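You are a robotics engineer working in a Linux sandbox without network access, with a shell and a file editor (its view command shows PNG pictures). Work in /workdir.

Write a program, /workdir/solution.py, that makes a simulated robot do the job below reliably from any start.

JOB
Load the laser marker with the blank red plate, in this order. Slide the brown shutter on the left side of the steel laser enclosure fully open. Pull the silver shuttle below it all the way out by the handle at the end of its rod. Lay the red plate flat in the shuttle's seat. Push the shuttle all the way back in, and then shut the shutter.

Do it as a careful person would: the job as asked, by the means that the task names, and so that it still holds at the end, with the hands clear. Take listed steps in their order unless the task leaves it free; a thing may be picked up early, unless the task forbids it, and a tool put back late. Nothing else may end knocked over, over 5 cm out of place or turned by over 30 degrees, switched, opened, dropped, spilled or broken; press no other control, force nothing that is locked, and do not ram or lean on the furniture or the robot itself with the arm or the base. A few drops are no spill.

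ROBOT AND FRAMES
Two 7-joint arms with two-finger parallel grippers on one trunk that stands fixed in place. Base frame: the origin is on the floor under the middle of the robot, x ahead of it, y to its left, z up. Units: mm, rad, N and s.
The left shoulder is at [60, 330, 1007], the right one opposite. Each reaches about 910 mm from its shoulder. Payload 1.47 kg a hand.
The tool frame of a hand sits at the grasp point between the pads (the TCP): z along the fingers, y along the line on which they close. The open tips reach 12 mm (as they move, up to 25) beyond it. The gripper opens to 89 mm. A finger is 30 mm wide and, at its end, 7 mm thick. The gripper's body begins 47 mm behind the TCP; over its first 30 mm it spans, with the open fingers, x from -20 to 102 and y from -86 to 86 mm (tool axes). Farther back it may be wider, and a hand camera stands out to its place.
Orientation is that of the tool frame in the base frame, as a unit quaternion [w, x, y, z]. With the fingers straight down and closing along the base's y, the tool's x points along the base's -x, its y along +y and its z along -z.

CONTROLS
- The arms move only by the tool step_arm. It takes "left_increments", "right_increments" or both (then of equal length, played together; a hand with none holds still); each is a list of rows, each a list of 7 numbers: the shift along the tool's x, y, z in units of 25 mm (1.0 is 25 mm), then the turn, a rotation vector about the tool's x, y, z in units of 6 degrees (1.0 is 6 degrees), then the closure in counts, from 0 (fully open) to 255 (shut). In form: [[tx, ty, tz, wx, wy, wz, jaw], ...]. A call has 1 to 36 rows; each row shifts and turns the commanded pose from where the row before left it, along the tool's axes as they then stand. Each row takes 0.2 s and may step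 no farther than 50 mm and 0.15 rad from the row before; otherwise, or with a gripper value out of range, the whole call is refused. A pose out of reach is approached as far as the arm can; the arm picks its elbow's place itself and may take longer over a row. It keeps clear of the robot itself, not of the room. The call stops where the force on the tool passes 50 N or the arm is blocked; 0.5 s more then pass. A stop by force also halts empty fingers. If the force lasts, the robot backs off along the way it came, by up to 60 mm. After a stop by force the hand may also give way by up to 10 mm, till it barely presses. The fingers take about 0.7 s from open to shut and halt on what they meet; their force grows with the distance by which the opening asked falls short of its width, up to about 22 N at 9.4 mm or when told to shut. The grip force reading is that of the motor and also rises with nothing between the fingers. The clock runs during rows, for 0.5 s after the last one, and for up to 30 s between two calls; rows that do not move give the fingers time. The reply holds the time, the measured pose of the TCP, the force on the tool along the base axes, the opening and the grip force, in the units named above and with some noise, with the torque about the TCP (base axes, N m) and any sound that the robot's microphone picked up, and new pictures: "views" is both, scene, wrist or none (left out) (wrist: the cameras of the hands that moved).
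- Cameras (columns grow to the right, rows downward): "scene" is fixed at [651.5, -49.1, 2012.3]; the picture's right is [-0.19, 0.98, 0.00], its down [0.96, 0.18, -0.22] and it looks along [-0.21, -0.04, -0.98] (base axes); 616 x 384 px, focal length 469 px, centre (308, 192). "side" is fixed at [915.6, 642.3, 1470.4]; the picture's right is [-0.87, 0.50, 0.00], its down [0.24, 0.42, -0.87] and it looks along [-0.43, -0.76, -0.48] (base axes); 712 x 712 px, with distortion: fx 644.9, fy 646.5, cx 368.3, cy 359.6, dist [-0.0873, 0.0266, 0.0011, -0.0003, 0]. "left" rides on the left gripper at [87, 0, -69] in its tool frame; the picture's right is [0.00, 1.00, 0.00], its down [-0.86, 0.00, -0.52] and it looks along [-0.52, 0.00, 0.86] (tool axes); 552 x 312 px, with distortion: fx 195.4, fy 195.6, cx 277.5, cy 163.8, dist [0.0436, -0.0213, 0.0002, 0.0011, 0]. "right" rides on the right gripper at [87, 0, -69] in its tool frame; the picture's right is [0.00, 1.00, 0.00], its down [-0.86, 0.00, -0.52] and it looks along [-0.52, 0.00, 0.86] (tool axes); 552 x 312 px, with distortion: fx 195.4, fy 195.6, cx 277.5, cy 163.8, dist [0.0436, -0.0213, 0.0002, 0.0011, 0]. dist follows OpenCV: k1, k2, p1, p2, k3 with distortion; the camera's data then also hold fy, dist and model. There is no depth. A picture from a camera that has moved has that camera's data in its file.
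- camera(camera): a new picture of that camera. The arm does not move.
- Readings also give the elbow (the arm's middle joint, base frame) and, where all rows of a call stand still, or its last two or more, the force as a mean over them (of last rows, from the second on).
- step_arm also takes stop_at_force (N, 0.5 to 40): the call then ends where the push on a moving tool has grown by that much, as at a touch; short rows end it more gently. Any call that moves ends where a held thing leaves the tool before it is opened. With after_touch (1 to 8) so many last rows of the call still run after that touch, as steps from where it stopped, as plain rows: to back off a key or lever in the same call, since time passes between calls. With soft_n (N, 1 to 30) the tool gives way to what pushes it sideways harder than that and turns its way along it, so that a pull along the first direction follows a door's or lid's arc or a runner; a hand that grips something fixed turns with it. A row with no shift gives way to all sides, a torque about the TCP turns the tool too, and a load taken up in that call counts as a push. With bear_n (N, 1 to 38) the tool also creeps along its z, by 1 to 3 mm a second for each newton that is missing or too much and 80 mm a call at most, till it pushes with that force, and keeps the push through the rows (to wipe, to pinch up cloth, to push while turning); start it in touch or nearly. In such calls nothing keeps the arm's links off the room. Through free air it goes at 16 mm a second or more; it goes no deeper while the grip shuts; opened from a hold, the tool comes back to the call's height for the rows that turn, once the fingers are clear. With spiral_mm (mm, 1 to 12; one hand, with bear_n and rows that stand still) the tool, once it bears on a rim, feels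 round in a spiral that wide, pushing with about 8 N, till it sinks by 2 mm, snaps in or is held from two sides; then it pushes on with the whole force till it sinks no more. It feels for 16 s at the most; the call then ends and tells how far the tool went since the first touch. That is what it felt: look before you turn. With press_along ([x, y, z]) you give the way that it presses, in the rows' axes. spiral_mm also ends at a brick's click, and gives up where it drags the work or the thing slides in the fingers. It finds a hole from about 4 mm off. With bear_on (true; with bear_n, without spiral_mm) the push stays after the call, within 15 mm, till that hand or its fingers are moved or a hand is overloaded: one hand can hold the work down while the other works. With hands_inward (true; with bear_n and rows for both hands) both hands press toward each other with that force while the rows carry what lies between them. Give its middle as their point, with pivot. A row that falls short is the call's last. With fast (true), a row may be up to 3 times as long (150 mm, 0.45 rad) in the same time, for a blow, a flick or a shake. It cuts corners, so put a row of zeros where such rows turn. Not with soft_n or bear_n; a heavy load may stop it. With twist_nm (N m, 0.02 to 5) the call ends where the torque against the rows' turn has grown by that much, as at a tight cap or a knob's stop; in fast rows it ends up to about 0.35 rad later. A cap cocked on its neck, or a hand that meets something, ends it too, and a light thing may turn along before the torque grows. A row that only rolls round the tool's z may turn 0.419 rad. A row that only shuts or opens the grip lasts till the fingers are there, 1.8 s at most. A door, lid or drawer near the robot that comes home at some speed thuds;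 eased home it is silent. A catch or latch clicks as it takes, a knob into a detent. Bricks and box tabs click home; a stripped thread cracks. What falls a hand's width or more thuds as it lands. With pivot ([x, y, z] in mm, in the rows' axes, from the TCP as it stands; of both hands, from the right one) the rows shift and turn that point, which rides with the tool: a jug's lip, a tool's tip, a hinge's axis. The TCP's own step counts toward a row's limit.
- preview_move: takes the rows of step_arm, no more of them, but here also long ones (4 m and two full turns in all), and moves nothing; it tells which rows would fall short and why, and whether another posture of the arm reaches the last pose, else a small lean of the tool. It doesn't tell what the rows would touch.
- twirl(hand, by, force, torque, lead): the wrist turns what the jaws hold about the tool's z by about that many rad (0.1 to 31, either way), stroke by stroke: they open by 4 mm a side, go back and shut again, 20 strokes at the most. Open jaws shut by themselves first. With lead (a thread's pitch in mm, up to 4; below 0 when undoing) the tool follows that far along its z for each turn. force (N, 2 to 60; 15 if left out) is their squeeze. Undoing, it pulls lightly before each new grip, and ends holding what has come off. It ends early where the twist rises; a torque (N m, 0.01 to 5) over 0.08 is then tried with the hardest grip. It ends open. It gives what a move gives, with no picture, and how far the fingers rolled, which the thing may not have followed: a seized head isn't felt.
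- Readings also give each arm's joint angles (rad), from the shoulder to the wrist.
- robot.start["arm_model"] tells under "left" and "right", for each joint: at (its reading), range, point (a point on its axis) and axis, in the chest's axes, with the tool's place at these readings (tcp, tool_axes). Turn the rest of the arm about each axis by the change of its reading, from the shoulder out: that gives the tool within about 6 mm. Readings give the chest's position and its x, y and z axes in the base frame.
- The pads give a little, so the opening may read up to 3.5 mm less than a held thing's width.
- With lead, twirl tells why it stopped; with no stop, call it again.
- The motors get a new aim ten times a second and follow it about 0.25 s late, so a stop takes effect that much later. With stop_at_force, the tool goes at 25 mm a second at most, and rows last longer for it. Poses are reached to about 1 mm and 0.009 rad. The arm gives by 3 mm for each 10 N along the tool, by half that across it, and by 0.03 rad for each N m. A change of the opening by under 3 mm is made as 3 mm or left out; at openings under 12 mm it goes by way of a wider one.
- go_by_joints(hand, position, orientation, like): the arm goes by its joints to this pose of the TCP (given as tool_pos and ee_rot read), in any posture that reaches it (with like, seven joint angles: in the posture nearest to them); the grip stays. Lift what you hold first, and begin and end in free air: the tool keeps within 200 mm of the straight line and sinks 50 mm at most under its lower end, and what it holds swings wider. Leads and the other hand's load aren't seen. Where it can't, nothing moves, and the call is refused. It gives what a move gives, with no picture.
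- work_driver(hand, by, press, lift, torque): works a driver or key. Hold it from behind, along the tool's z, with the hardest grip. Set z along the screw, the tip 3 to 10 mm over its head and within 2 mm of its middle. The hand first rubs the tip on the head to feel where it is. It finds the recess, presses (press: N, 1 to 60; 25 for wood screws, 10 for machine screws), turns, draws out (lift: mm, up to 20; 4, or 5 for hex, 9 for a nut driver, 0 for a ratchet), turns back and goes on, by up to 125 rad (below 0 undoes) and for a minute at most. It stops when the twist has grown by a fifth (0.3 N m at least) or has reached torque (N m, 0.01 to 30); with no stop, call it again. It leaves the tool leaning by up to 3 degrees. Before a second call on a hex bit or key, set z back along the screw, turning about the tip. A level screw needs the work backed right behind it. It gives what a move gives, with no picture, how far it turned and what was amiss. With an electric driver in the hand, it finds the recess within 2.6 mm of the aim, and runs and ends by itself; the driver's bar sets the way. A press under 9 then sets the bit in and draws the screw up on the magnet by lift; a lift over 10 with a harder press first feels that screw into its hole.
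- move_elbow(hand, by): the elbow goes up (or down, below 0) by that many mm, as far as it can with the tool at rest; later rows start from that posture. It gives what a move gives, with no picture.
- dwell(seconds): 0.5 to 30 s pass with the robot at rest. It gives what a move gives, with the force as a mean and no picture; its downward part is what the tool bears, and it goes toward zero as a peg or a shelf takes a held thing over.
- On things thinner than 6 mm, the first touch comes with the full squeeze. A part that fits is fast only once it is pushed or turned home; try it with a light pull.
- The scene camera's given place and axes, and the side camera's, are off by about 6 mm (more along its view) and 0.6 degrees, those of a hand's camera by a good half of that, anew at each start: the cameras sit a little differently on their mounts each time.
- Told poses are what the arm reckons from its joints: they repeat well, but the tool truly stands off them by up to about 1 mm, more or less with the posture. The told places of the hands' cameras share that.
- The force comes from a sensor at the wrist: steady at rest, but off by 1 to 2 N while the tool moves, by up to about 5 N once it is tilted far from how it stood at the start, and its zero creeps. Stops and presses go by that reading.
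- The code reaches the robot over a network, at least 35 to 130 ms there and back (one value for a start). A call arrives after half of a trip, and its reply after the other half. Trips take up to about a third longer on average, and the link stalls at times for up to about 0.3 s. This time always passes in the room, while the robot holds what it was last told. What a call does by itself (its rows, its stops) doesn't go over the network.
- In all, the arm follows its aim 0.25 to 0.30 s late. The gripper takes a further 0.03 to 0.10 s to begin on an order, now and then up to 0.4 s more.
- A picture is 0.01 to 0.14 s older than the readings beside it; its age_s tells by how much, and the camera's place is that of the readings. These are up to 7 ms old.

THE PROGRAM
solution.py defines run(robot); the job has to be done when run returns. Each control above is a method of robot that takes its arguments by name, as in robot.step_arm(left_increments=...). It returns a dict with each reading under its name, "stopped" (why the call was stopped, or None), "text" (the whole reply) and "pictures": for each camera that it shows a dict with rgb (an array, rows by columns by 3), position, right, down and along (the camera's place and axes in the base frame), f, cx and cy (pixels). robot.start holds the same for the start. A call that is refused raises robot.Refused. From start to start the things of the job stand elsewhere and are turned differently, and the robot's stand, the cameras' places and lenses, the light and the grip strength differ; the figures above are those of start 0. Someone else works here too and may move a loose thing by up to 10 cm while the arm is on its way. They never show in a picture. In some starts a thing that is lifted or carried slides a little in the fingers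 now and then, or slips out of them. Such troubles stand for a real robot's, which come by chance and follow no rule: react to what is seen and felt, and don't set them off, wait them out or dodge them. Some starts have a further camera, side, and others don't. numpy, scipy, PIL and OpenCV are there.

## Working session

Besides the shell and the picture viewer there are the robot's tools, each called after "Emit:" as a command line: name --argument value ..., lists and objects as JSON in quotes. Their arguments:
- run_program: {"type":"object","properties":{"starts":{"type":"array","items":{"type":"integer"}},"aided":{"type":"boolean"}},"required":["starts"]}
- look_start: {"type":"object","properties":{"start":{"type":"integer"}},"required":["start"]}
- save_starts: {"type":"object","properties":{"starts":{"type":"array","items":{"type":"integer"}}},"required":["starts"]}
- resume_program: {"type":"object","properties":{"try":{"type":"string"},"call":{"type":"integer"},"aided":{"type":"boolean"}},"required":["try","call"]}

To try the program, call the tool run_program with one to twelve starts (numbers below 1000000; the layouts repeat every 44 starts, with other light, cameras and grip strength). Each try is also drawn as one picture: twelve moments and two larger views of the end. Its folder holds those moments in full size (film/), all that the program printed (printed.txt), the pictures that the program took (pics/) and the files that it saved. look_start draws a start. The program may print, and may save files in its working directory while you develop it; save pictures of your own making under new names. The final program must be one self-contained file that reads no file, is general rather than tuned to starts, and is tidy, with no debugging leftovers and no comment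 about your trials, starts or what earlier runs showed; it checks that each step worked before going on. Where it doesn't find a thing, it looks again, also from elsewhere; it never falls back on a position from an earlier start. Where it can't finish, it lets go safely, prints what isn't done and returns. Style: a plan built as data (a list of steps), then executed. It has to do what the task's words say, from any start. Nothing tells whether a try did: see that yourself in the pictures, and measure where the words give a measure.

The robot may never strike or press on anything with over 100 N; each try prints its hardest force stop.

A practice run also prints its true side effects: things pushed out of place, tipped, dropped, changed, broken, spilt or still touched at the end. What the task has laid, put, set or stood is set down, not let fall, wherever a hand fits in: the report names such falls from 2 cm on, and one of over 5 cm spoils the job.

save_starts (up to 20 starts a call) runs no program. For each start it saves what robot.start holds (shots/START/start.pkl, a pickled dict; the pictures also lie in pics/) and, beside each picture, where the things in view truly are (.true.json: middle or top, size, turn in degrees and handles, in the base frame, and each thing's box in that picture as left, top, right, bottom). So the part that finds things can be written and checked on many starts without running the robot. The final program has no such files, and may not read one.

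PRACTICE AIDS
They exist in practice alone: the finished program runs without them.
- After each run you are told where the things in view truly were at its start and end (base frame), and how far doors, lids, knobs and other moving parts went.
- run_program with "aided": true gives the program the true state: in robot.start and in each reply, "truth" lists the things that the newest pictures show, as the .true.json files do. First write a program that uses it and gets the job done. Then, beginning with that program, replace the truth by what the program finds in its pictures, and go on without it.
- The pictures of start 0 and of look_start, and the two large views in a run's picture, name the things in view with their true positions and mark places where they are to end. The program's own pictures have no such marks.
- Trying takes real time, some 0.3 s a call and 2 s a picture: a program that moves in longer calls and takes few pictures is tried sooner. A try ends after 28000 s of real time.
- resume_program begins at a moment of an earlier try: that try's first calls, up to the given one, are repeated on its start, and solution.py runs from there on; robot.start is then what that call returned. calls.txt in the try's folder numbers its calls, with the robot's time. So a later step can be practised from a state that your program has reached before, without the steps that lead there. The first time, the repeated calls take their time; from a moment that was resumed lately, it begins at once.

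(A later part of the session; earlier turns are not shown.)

View /workdir/v/a.png

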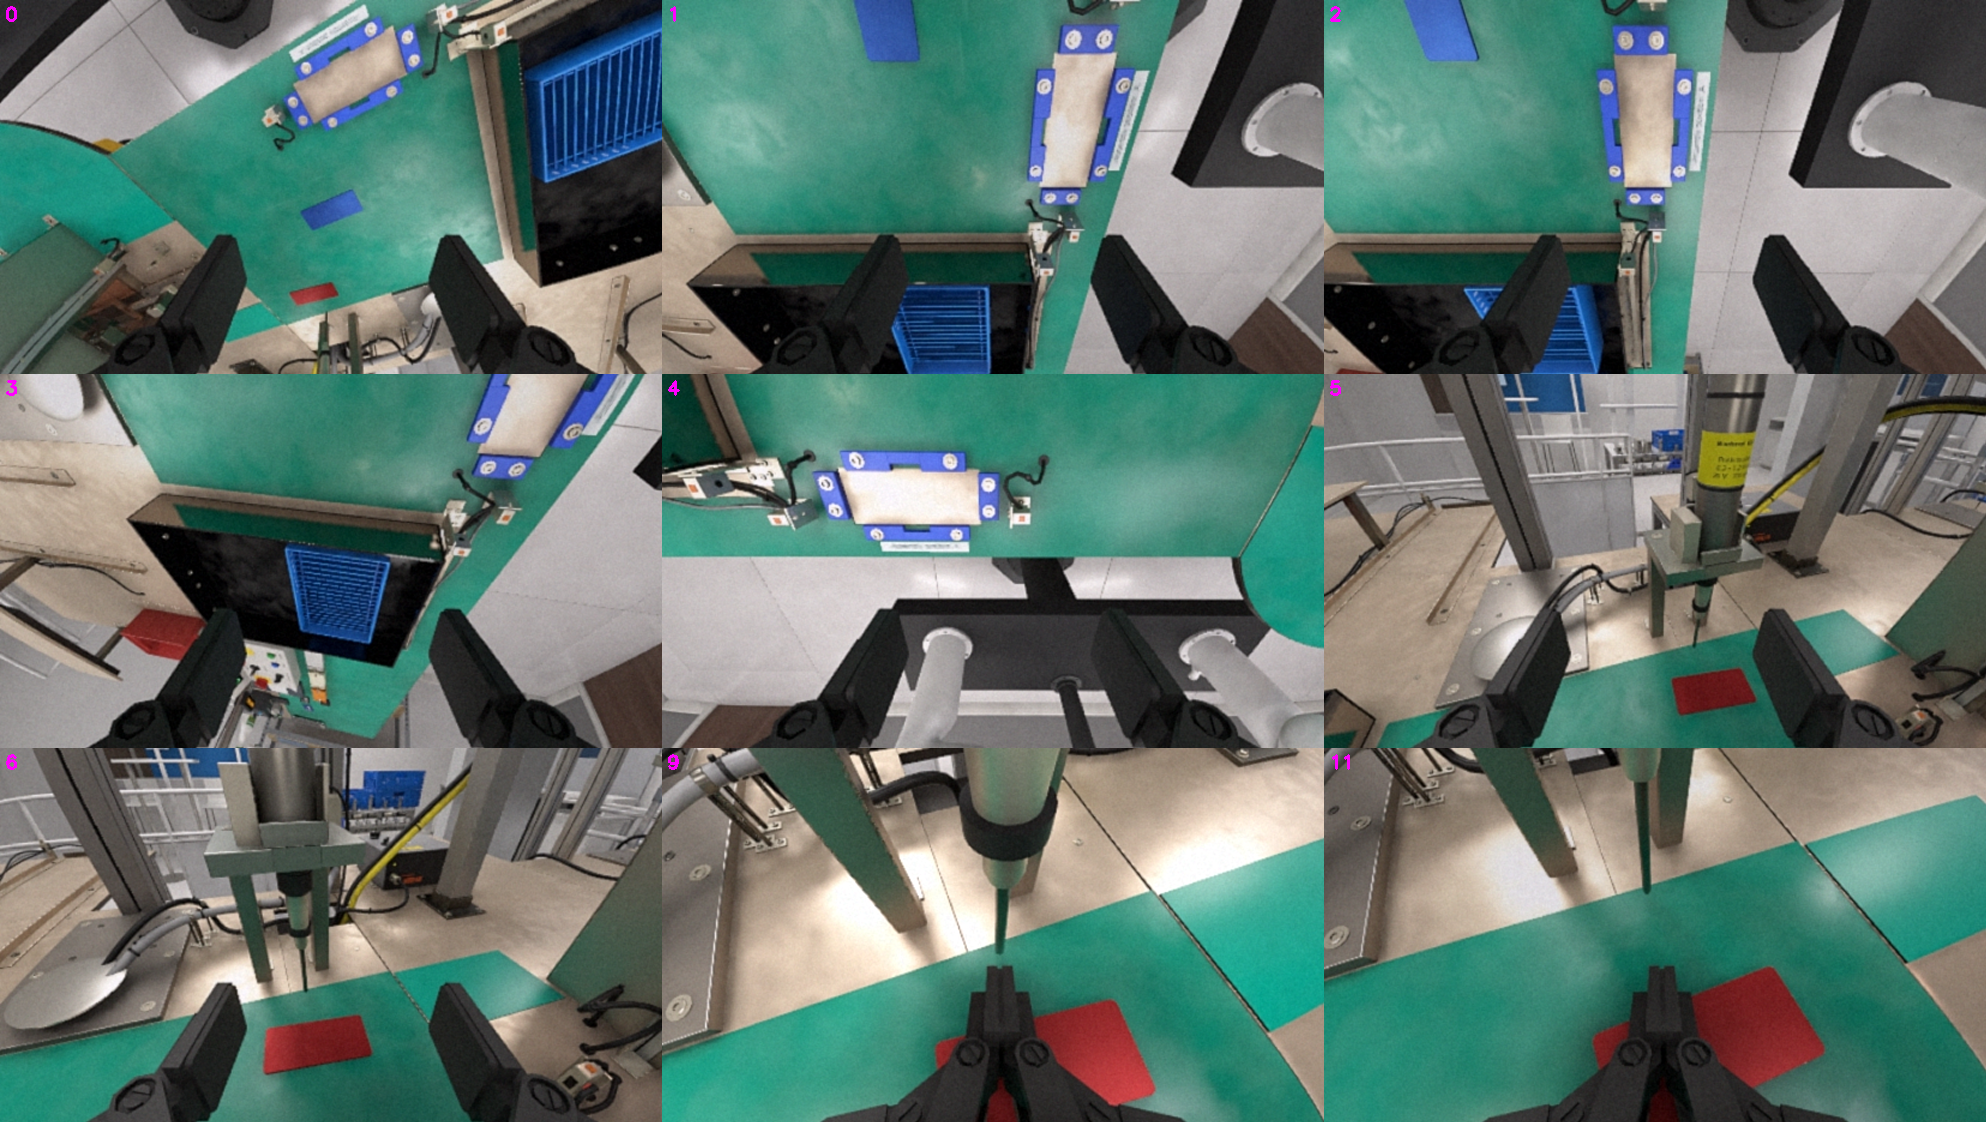

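```bash
cd /workdir && ls && cat dv.py && cat xlib.py && cat parts/kin0.py
```

```text
ba.py
dv.py
e1.py
e2.py
e3.py
e4.py
he004.npy
parts
pics
runs
sheet.py
shots
solution.py
start0
summ.py
summ2.py
v
vs.py
xlib.py
import pickle,json,glob,os,numpy as np,cv2
from PIL import Image
def start(i): return pickle.load(open(f'/workdir/shots/{i}/start.pkl','rb'))
def things(i):
    th=[]
    for f in sorted(glob.glob(f'/workdir/shots/{i}/pics/*.true.json')):
        for t in json.load(open(f))['things']:
            t.pop('box',None)
            if t not in th: th.append(t)
    return th
def station(i):
    su=[t for t in things(i) if t['name']=='marking shuttle'][0]
    a=su['axis']; return np.array([su['handles'][0][0],su['handles'][0][1],np.arctan2(a[1],a[0])-np.pi/2])
def s2b(st,P):
    P=np.asarray(P,float); c,s=np.cos(st[2]),np.sin(st[2])
    return np.stack([st[0]+c*P[...,0]-s*P[...,1],st[1]+s*P[...,0]+c*P[...,1],P[...,2]],-1)
def b2s(st,P):
    P=np.asarray(P,float); c,s=np.cos(st[2]),np.sin(st[2]); x=P[...,0]-st[0]; y=P[...,1]-st[1]
    return np.stack([c*x+s*y,-s*x+c*y,P[...,2]],-1)
def proj(p,P):
    d=np.asarray(P,float)-np.asarray(p['position'])
    z=d@np.asarray(p['along']); z=np.where(z<1,np.nan,z)
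    x=d@np.asarray(p['right'])/z; y=d@np.asarray(p['down'])/z
    if p.get('dist') is not None:
        k1,k2,p1,p2,k3=p['dist']; r=x*x+y*y; g=1+k1*r+k2*r*r+k3*r**3
        g=np.where(r>3.2,np.nan,g)
        x,y=x*g+2*p1*x*y+p2*(r+2*x*x), y*g+p1*(r+2*y*y)+2*p2*x*y
    return np.stack([p['cx']+p['f']*x,p['cy']+p.get('fy',p['f'])*y],-1)
def ray(p,uv):
    uv=np.asarray(uv,float)
    x0=(uv[...,0]-p['cx'])/p['f']; y0=(uv[...,1]-p['cy'])/p.get('fy',p['f']); x,y=x0,y0
    if p.get('dist') is not None:
        k1,k2,p1,p2,k3=p['dist']
        for _ in range(12):
            r=x*x+y*y; g=1+k1*r+k2*r*r+k3*r**3
            x,y=(x0-2*p1*x*y-p2*(r+2*x*x))/g,(y0-p1*(r+2*y*y)-2*p2*x*y)/g
    return x[...,None]*np.asarray(p['right'])+y[...,None]*np.asarray(p['down'])+np.asarray(p['along'])
def sample(p,P):
    uv=np.nan_to_num(proj(p,P),nan=-99).astype(np.float32)
    im=cv2.remap(p['rgb'],uv[...,0],uv[...,1],cv2.INTER_CUBIC)
    h,w=p['rgb'].shape[:2]
    ok=(uv[...,0]>0)&(uv[...,0]<w-1)&(uv[...,1]>0)&(uv[...,1]<h-1)
    return im,ok
def grid(im,a0,b0,res,step,flipb=False):
    im=np.ascontiguousarray(im)
    h,w=im.shape[:2]
    for a in np.arange(np.ceil(a0/step)*step,a0+w*res,step):
        u=int(round((a-a0)/res)); cv2.line(im,(u,0),(u,8),(255,0,255),1); cv2.putText(im,'%d'%a,(u+2,20),0,0.4,(255,0,255),1)
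        for b in np.arange(np.ceil((b0-(h*res if flipb else 0))/step)*step,b0+(0 if flipb else h*res),step):
            v=int(round(abs(b-b0)/res)); cv2.drawMarker(im,(u,v),(255,0,255),cv2.MARKER_CROSS,5,1)
    for b in np.arange(np.ceil((b0-(h*res if flipb else 0))/step)*step,b0+(0 if flipb else h*res),step):
        v=int(round(abs(b-b0)/res)); cv2.putText(im,'%d'%b,(2,v-2),0,0.4,(255,0,255),1)
    return im
def save(im,n): Image.fromarray(np.clip(im,0,255).astype(np.uint8)).save('/workdir/v/'+n)
import numpy as np, pickle
from scipy.spatial.transform import Rotation as Rot
np.set_printoptions(precision=2,suppress=True,linewidth=200)
def unit(v):
    v=np.asarray(v,float); return v/np.linalg.norm(v)
def frame(z,x):
    z=unit(z); x=np.asarray(x,float); x=unit(x-z*(x@z)); return np.stack([x,np.cross(z,x),z],1)
def rv(v): return Rot.from_rotvec(v).as_matrix()
class X:
    def __init__(s,robot):
        s.r=robot; s.last=robot.start; s.jaw={'left':0,'right':0}; s.n=0; s.cmd={}; s.plates=False; s.shots=[]
        for h in s.jaw:
            if s.last[h+'_width']<85: s.jaw[h]=int(np.clip(255*(1-s.last[h+'_width']/89),0,255))
    def station(s,st): s.o=np.array([st[0],st[1],0.]); s.RS=rv([0,0,st[2]])
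    def P(s,*p): return s.o+s.RS@np.array(p,float)
    def pose(s,h): return np.array(s.last[h+'_tool_pos']),Rot.from_quat(s.last[h+'_ee_rot'],scalar_first=True).as_matrix()
    def show(s,h,tag=''):
        p,R=s.pose(h); l=s.last
        print(tag,'t',l['t'],h,'S',s.RS.T@(p-s.o),*(('q',np.array(l[h+'_joint angles'])) if getattr(s,'qq',0) else ()),'F',l[h+'_force'],'w',l[h+'_width'],l[h+'_grasp_force'],'stop',(l['stopped'] or '')[:70], [t for t in l['text'].split('\n') if not t.startswith(('left','right','t:','chest','stopped'))])
    def rows(s,h,p1,R1,jaw,step,turn=0.12):
        p,R=s.cmd.get(h) or s.pose(h); w=Rot.from_matrix(R.T@R1).as_rotvec()
        n=max(1,int(np.ceil(max(np.linalg.norm(p1-p)/step,np.linalg.norm(w)/turn))))
        out=[]
        for k in range(n):
            d=(R@rv(w*k/n)).T@(p1-p)/n
            out.append([*map(float,d/25),*map(float,np.degrees(w/n)/6),int(jaw)])
        return out
    def go(s,h,p1=None,R1=None,jaw=None,step=35,hold=0,tag='',**k):
        p,R=s.cmd.get(h) or s.pose(h)
        p1=p if p1 is None else p1; R1=R if R1 is None else R1
        if jaw is not None: s.jaw[h]=jaw
        rows=s.rows(h,p1,R1,s.jaw[h],step)+[[0,0,0,0,0,0,int(s.jaw[h])]]*hold
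        for i in range(0,len(rows),36):
            s.last=s.r.step_arm(**{h+'_increments':rows[i:i+36]},**k)
            if s.last['stopped']: break
        p,R=s.pose(h); s.cmd[h]=(p,R) if s.last['stopped'] or 'bear_n' in k else (p1,R1)
        s.show(h,tag+' err %s %.3f'%(p-p1,Rot.from_matrix(R.T@R1).magnitude()))
        return s.last
    def goS(s,h,p,z=None,x=None,**k):
        return s.go(h,s.P(*p),None if z is None else s.RS@frame(z,x),**k)
    def shot(s,c,tag=''):
        r=s.r.camera(camera=c); p=dict(r['pictures'][c]); p['tag']=tag; p['cam']=c; p['st']=(s.o,s.RS)
        p['read']={k:v for k,v in s.last.items() if k!='pictures'}
        s.shots.append(p); pickle.dump(s.shots,open('shots.pkl','wb'))
        if 'truth' in r: print('truth',[(t['name'][-7:],t.get('now')) if 'now' in t else t for t in r['truth'] if 'driver' not in t['name'] and ('plate' not in t['name'] or s.plates)])
        return p
def true_station(robot):
    su=[t for t in robot.start['truth'] if t['name']=='marking shuttle'][0]
    a=su['axis']; h=np.array(su['handles'][0])-np.array(a)*su['now']
    return [h[0],h[1],np.arctan2(a[1],a[0])-np.pi/2]
class Arm:
    def __init__(self, start, name):
        model = start["arm_model"][name]
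        chest = np.array(start["chest position"]); tilt = np.array(start["chest axes"]).T
        self.name = name
        self.at = np.array(model["at"]); self.low, self.high = np.array(model["range"]).T
        self.point = np.array(model["point"]) @ tilt.T + chest
        axis = np.array(model["axis"]) @ tilt.T
        self.axis = axis / np.linalg.norm(axis, axis=1)[:, None]
        self.tcp = np.array(model["tcp"]) @ tilt.T + chest
        self.rot = Rot.from_matrix(tilt @ np.array(model["tool_axes"]).T).as_matrix()
        self.shoulder = self.point[0]; self.sense = np.sign(self.axis[0, 2])
    def forward(self, q):
        q = np.atleast_2d(q); n = len(q)
        turns = Rot.from_rotvec(((q - self.at)[:, :, None] * self.axis).reshape(-1, 3)).as_matrix().reshape(n, 7, 3, 3)
        R = np.tile(np.eye(3), (n, 1, 1)); t = np.zeros((n, 3)); P = np.empty((n, 7, 3)); A = np.empty((n, 7, 3))
        for i in range(7):
            P[:, i] = R @ self.point[i] + t; A[:, i] = R @ self.axis[i]
            R = R @ turns[:, i]; t = P[:, i] - R @ self.point[i]
        return R @ self.tcp + t, R @ self.rot, P, A
    def solve(self, p, R, q, rounds=60):
        q = np.array(np.atleast_2d(q), float)
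        for k in range(rounds):
            p0, R0, P, A = self.forward(q)
            e = np.hstack([(p - p0) / 300, Rot.from_matrix(R @ R0.transpose(0, 2, 1)).as_rotvec()])
            J = np.concatenate([np.cross(A, p0[:, None] - P) / 300, A], 2).transpose(0, 2, 1)
            pull = np.zeros_like(q); pull[:, 2] = -0.5 * q[:, 2] * (k < rounds - 8)
            dq = pull + (J.transpose(0, 2, 1) @ np.linalg.solve(J @ J.transpose(0, 2, 1) + 1e-3 * np.eye(6), (e - (J @ pull[..., None])[..., 0])[..., None]))[..., 0]
            dq *= np.minimum(1, 0.4 / (np.abs(dq).max(1, keepdims=True) + 1e-9))
            q = np.clip(q + dq, self.low + 0.05, self.high - 0.05)
        return q, np.abs(e).max(1)
    def natural(self, p, R):
        d = p - self.shoulder; az = np.arctan2(d[1], d[0])
        seeds = np.array([[self.sense * az, 0.4, 0, 1.3, 0, 1.2, r] for r in (-2.2, 0, 2.2)])
        q, e = self.solve(p, R, seeds)
        k = np.argmin(e * 100 + np.abs(q[:, 4]) * 0.1); return q[k], e[k]
def joints(x, arm, p, R, tag=''):
    q, e = arm.natural(p, R); h = arm.name
    x.last = x.r.go_by_joints(hand=h, position=p.tolist(), orientation=Rot.from_matrix(R).as_quat(scalar_first=True).tolist(), like=q.tolist())
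    x.cmd[h] = (p, R)
    x.show(h, tag + ' GJ e %.4f want %s err %s' % (e, q, x.pose(h)[0] - p))
```

```bash
cd /workdir && cat ba.py && cat vs.py sheet.py && ls runs runs/* shots/0 shots/0/pics && cat e3.py e4.py
```

```text
from dv import *
from scipy.spatial.transform import Rotation as Rot
from scipy.optimize import least_squares
def load(run):
    return pickle.load(open(glob.glob(f'/workdir/runs/{run}*/shots.pkl')[0],'rb'))
def toS(p,he=None):
    o,RS=p['st']; q=dict(p)
    M=np.stack([p['right'],p['down'],p['along']],1); pos=np.array(p['position'],float)
    if he is not None:
        pos=pos+M@he[:3]; M=M@Rot.from_rotvec(he[3:6]).as_matrix()
    M=RS.T@M; q['position']=RS.T@(pos-o); q['right'],q['down'],q['along']=M.T
    return q
def tri(ps,uvs):
    A=np.zeros((3,3));b=np.zeros(3)
    for p,uv in zip(ps,uvs):
        d=ray(p,uv);d/=np.linalg.norm(d);M=np.eye(3)-np.outer(d,d);A+=M;b+=M@p['position']
    return np.linalg.solve(A,b)
def calib(sh):
    sift=cv2.SIFT_create(contrastThreshold=0.015); F=[]
    for p in sh:
        g=cv2.resize(cv2.cvtColor(p['rgb'],cv2.COLOR_RGB2GRAY),None,fx=2,fy=2,interpolation=cv2.INTER_CUBIC)
        k,d=sift.detectAndCompute(g,None); F.append(((np.array([a.pt for a in k])+0.5-0.25)/2-0.5,d))
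    M=[]
    for i in range(len(sh)):
        for j in range(i):
            if np.linalg.norm(sh[i]['position']-sh[j]['position'])<25: continue
            m=[a for a,b in cv2.BFMatcher().knnMatch(F[i][1],F[j][1],k=2) if a.distance<0.75*b.distance]
            if m: M.append((i,j,F[i][0][[a.queryIdx for a in m]],F[j][0][[a.trainIdx for a in m]]))
    def res(he):
        P=[toS(p,he) for p in sh]; out=[]
        for i,j,a,b in M:
            da=ray(P[i],a);db=ray(P[j],b);da/=np.linalg.norm(da,axis=1)[:,None];db/=np.linalg.norm(db,axis=1)[:,None]
            t=P[j]['position']-P[i]['position']; na=np.cross(t,da);nb=np.cross(t,db)
            out.append((na*db).sum(1)/np.sqrt((na**2).sum(1)+(nb**2).sum(1))*195)
        return np.concatenate(out+[he[:3]/3*0.3,he[3:]/0.006*0.3])
    r=least_squares(res,np.zeros(6),loss='cauchy',f_scale=0.4,x_scale=[1,1,1,.005,.005,.005])
    print('he',r.x.round(4),'n',len(r.fun),'inl',(abs(r.fun)<0.7).sum(),'med',np.median(abs(r.fun)),np.median(abs(res(np.zeros(6)))))
    return r.x
def ortho(P,axis,val,a,b,res,step=10,g=True):
    if axis=='z':
        A,B=np.meshgrid(np.arange(a[0],a[1],res),np.arange(b[0],b[1],res)); W=np.stack([A,B,0*A+val],-1); flip=False;b0=b[0]
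    else:
        A,B=np.meshgrid(np.arange(a[0],a[1],res),np.arange(b[1],b[0],-res)); flip=True;b0=b[1]
        W=np.stack([A,0*A+val,B],-1) if axis=='y' else np.stack([0*A+val,A,B],-1)
    im,ok=sample(P,W); im=(255*(im/255.)**0.75).astype(np.uint8)
    return grid(im,a[0],b0,res,step,flip) if g else im
import sys,pickle,numpy as np,cv2
from PIL import Image
run=sys.argv[1]; k=float(sys.argv[2]); n=int(sys.argv[3]); ids=[int(a) for a in sys.argv[4:]]
import glob
sh=pickle.load(open(glob.glob(f'/workdir/runs/{run}*/shots.pkl')[0],'rb'))
if not ids: ids=range(len(sh))
ims=[]
for i in ids:
    im=cv2.resize(sh[i]['rgb'],None,fx=k,fy=k,interpolation=cv2.INTER_CUBIC); cv2.putText(im,f"{i} {sh[i].get('tag','')}",(5,20),0,0.6,(255,0,255),2); ims.append(im)
H=max(i.shape[0] for i in ims);W=max(i.shape[1] for i in ims)
ims=[np.pad(i,((0,H-i.shape[0]),(0,W-i.shape[1]),(0,0))) for i in ims]
while len(ims)%n: ims.append(ims[0]*0)
Image.fromarray(np.vstack([np.hstack(ims[k:k+n]) for k in range(0,len(ims),n)])).save('/workdir/v/a.png')
import pickle,sys,numpy as np,cv2
from PIL import Image
cam=sys.argv[1]; ids=[int(a) for a in sys.argv[3:]]
ims=[]
for i in ids:
    s=pickle.load(open(f'shots/{i}/start.pkl','rb'))
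    im=s['pictures'][cam]['rgb'].copy()
    cv2.putText(im,str(i),(5,25),0,0.9,(255,0,255),2)
    ims.append(im)
n=3
while len(ims)%n: ims.append(ims[0]*0)
Image.fromarray(np.vstack([np.hstack(ims[k:k+n]) for k in range(0,len(ims),n)])).save(sys.argv[2])
runs:
004_start2
005_start2
006_start2
007_start2
008_start16

runs/004_start2:
calls.txt
film
film.png
pics
printed.txt
shots.pkl
solution.py

runs/005_start2:
calls.txt
film
film.png
pics
printed.txt
shots.pkl
solution.py

runs/006_start2:
calls.txt
film
film.png
pics
printed.txt
shots.pkl
solution.py

runs/007_start2:
calls.txt
film
film.png
pics
printed.txt
shots.pkl
solution.py

runs/008_start16:
calls.txt
film
film.png
pics
printed.txt
shots.pkl
solution.py

shots/0:
pics
start.pkl

shots/0/pics:
000_left.json
000_left.png
000_left.true.json
000_right.json
000_right.png
000_right.true.json
000_scene.json
000_scene.png
000_scene.true.json
000_side.json
000_side.png
000_side.true.json
def plate(x):
    r=x.r.camera(camera='scene')
    t=[t for t in r['truth'] if t['name']=='blank plate'][0]; print(t)
    return x.RS.T@(np.array(t['centre'])-x.o),np.radians(t['yaw'])
def run(robot):
    x=X(robot); x.station(true_station(robot))
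    x.go('left',np.array([250,450,1300.]),views='none')
    h='right'
    c,yaw=plate(x)
    x.goS(h,(-250,150,1250),(0,0,-1),(-1,1,0))
    x.goS(h,(-100,60,1080),(0,0,-1),(0,1,0))
    a=np.radians(40); z=np.array([np.cos(a),-np.sin(a),0]); G=np.array([-14,-61,1026.])
    x.goS(h,G-z*60+[0,0,15],z,(1,1,0),jaw=120)
    x.goS(h,G,z,(1,1,0),step=10,stop_at_force=6)
    x.go(h,jaw=255,hold=4,tag='grip')
    x.goS(h,G+[0,0,108],step=10,stop_at_force=12,tag='up')
    x.go(h,hold=3)
    x.go(h,jaw=120,hold=5,tag='open')
    p,R=x.pose(h); x.go(h,p-R[:,2]*60)
    x.goS(h,(-60,50,1090),(0,-0.26,-0.97),(0,1,0))
    x.goS(h,(0,15,1040),(0,-0.26,-0.97),(0,1,0))
    x.goS(h,(0,2,985),step=10,stop_at_force=6)
    x.go(h,jaw=255,hold=4,tag='grip')
    x.goS(h,(0,160,985),step=10,stop_at_force=12,tag='out')
    x.go(h,jaw=120,hold=5,tag='open')
    x.goS(h,(0,160,1050))
    x.goS(h,(0,0,1020),(0,0,-1),(0,1,0),jaw=255)
    x.goS(h,(0,-8,985))
    x.goS(h,(0,-8,970),step=0.8,stop_at_force=2,tag='floor'); x.go(h,hold=3)
    x.goS(h,(0,-8,990),jaw=112,hold=3)
    x.goS(h,(0,-8,970),step=0.8,stop_at_force=2,tag='rim'); x.go(h,hold=3)
    x.goS(h,(0,10,1030))
    for d in (0.3,0.3,0.3,0.3,-0.5,-0.5,1,-1):
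        x.go(h,x.cmd[h][0]+[d,d,d],tag='small %.1f'%d)
    # drag
    z=unit([0.5,0.5,-0.707]); T=c+[0,0,2]
    x.goS(h,(-100,130,1060),(0,0,-1),(-1,1,0),jaw=255)
    x.goS(h,T-z*25+[0,0,40],z,(0,0,1)); x.shot(h); x.shot('side')
    x.goS(h,T-z*25+[0,0,0],step=2,stop_at_force=3,tag='touch'); x.go(h,hold=3)
    p,R=x.cmd[h]
    x.go(h,p+[-40,30,0],step=5,bear_n=4,press_along=(R.T@[0,0,-1]).tolist(),tag='drag'); x.shot(h); x.shot('side')
    x.go(h,x.cmd[h][0]+[0,0,60])
    c,yaw=plate(x)
    u=np.array([np.cos(yaw),np.sin(yaw),0]); u=u*np.sign(u@[-1,1,0])
    G=c+u*20
    x.goS(h,(G[0],G[1],1000),(0,0,-1),u,jaw=66); x.shot(h)
    x.goS(h,(G[0],G[1],930)); x.shot(h)
    x.goS(h,(G[0],G[1],912),step=1,stop_at_force=2,tag='mat'); x.go(h,hold=3)
    x.go(h,x.cmd[h][0]+[0,0,2.5],hold=1,tag='lift'); x.shot(h)
    x.go(h,jaw=255,hold=2,tag='close'); x.shot(h); x.shot('side')
    x.go(h,x.cmd[h][0]+[0,0,20],step=5); x.shot(h); x.shot('side'); plate(x)
    x.goS(h,(-100,130,1000),step=10)
    x.goS(h,(-70,30,1000),(0,0,-1),(0,1,0),step=10); x.shot(h)
    x.goS(h,(0,-9,1000),step=10); x.shot(h); plate(x)
    x.goS(h,(0,-9,986),step=10); x.shot(h); x.shot('side')
    x.goS(h,(0,-9,970),step=0.8,stop_at_force=2,tag='seat'); x.go(h,hold=3); x.shot(h)
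    x.go(h,jaw=80,hold=2,tag='release'); x.shot(h)
    x.goS(h,(0,0,1000),step=10); x.shot(h); x.shot('side')
    x.goS(h,(0,60,1080)); x.shot(h); plate(x)
def plate(x):
    r=x.r.camera(camera='scene')
    t=[t for t in r['truth'] if t['name']=='blank plate' and t['yaw']!=-90][0]; print(t)
    return np.array(t['centre']),np.radians(t['yaw'])
def tip(w): return 12+55*np.sqrt(1-(w/110-0.15)**2)-41.4
def run(robot):
    x=X(robot); x.station(true_station(robot)); x.qq=1
    L=Arm(robot.start,'left'); h='left'
    c,yaw=plate(x)
    V=lambda v: frame((0,0,-1),v)
    joints(x,L,x.P(-150,450,1200),V((-1,0.5,0))); x.shot(h)
    joints(x,L,x.P(-100,500,1100),V((0,-1,0))); x.shot(h)
    joints(x,L,x.P(-200,500,1100),V((0,-1,0))); x.shot(h)
    joints(x,L,x.P(-50,560,1150),frame((0.2,0.3,-1),(0,-1,0))); x.shot(h)
    joints(x,L,x.P(-200,400,1100),V((1,0,0))); x.shot(h)
    for y,z in ((330,1150),(230,1050),(330,1000)):
        joints(x,L,x.P(110,y,z),frame((1,-0.3,-0.1),(0,0,1))); x.shot(h)
    d=unit([*(c-L.shoulder)[:2],0]); u=np.array([np.cos(yaw),np.sin(yaw),0]); n=np.array([-u[1],u[0],0]); n*=np.sign(n@d); u*=-np.sign(u@d)
    t=np.radians(55); z=d*np.sin(t)+[0,0,-np.cos(t)]; R=frame(z,(0,0,1))
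    C=c+n*33+u*15; C[2]=900
    T=C-R@[-15,0,tip(0)]
    x.go(h,jaw=255,hold=2)
    joints(x,L,T+[0,0,40]-d*60,R); x.shot(h)
    x.go(h,T+[0,0,15],step=10,stop_at_force=4); x.shot(h); x.shot('side')
    x.go(h,T+[0,0,-5],step=1,stop_at_force=2,tag='mat'); print(T)
    for k in range(3):
        x.go(h,x.cmd[h][0]-n*40,step=5,stop_at_force=10,tag='rake'); x.shot(h); plate(x)
    x.shot('side')
    x.go(h,x.cmd[h][0]+[0,0,60])
    c,yaw=plate(x)
    d=unit([*(c-L.shoulder)[:2],0]); u=np.array([np.cos(yaw),np.sin(yaw),0]); u*=np.sign(u@d)
    t=np.radians(35); z=u*np.sin(t)+[0,0,-np.cos(t)]; R=frame(z,(0,0,1))
    C=c-u*15; C[2]=900
    T=C-R@[-15,0,tip(50)]
    x.go(h,jaw=66,hold=2)
    joints(x,L,T+[0,0,60],R); x.shot(h)
    x.go(h,T+[0,0,8],step=10,stop_at_force=4); x.shot(h)
    x.go(h,T+[0,0,-9],step=1,stop_at_force=2,tag='mat'); print(T)
    x.go(h,x.cmd[h][0]+[0,0,2.2],hold=1)
    x.go(h,jaw=255,hold=2,tag='close'); x.shot(h); plate(x)
    x.go(h,x.cmd[h][0]+[0,0,15],step=3); x.shot(h); x.shot('side'); plate(x)
    x.go(h,x.cmd[h][0]-d*100,step=10); x.shot(h); plate(x)
    x.go(h,x.cmd[h][0]-[0,0,22],step=1,stop_at_force=2,tag='down'); plate(x)
    x.go(h,jaw=66,hold=2); x.go(h,x.cmd[h][0]+[0,0,60]); plate(x)
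```

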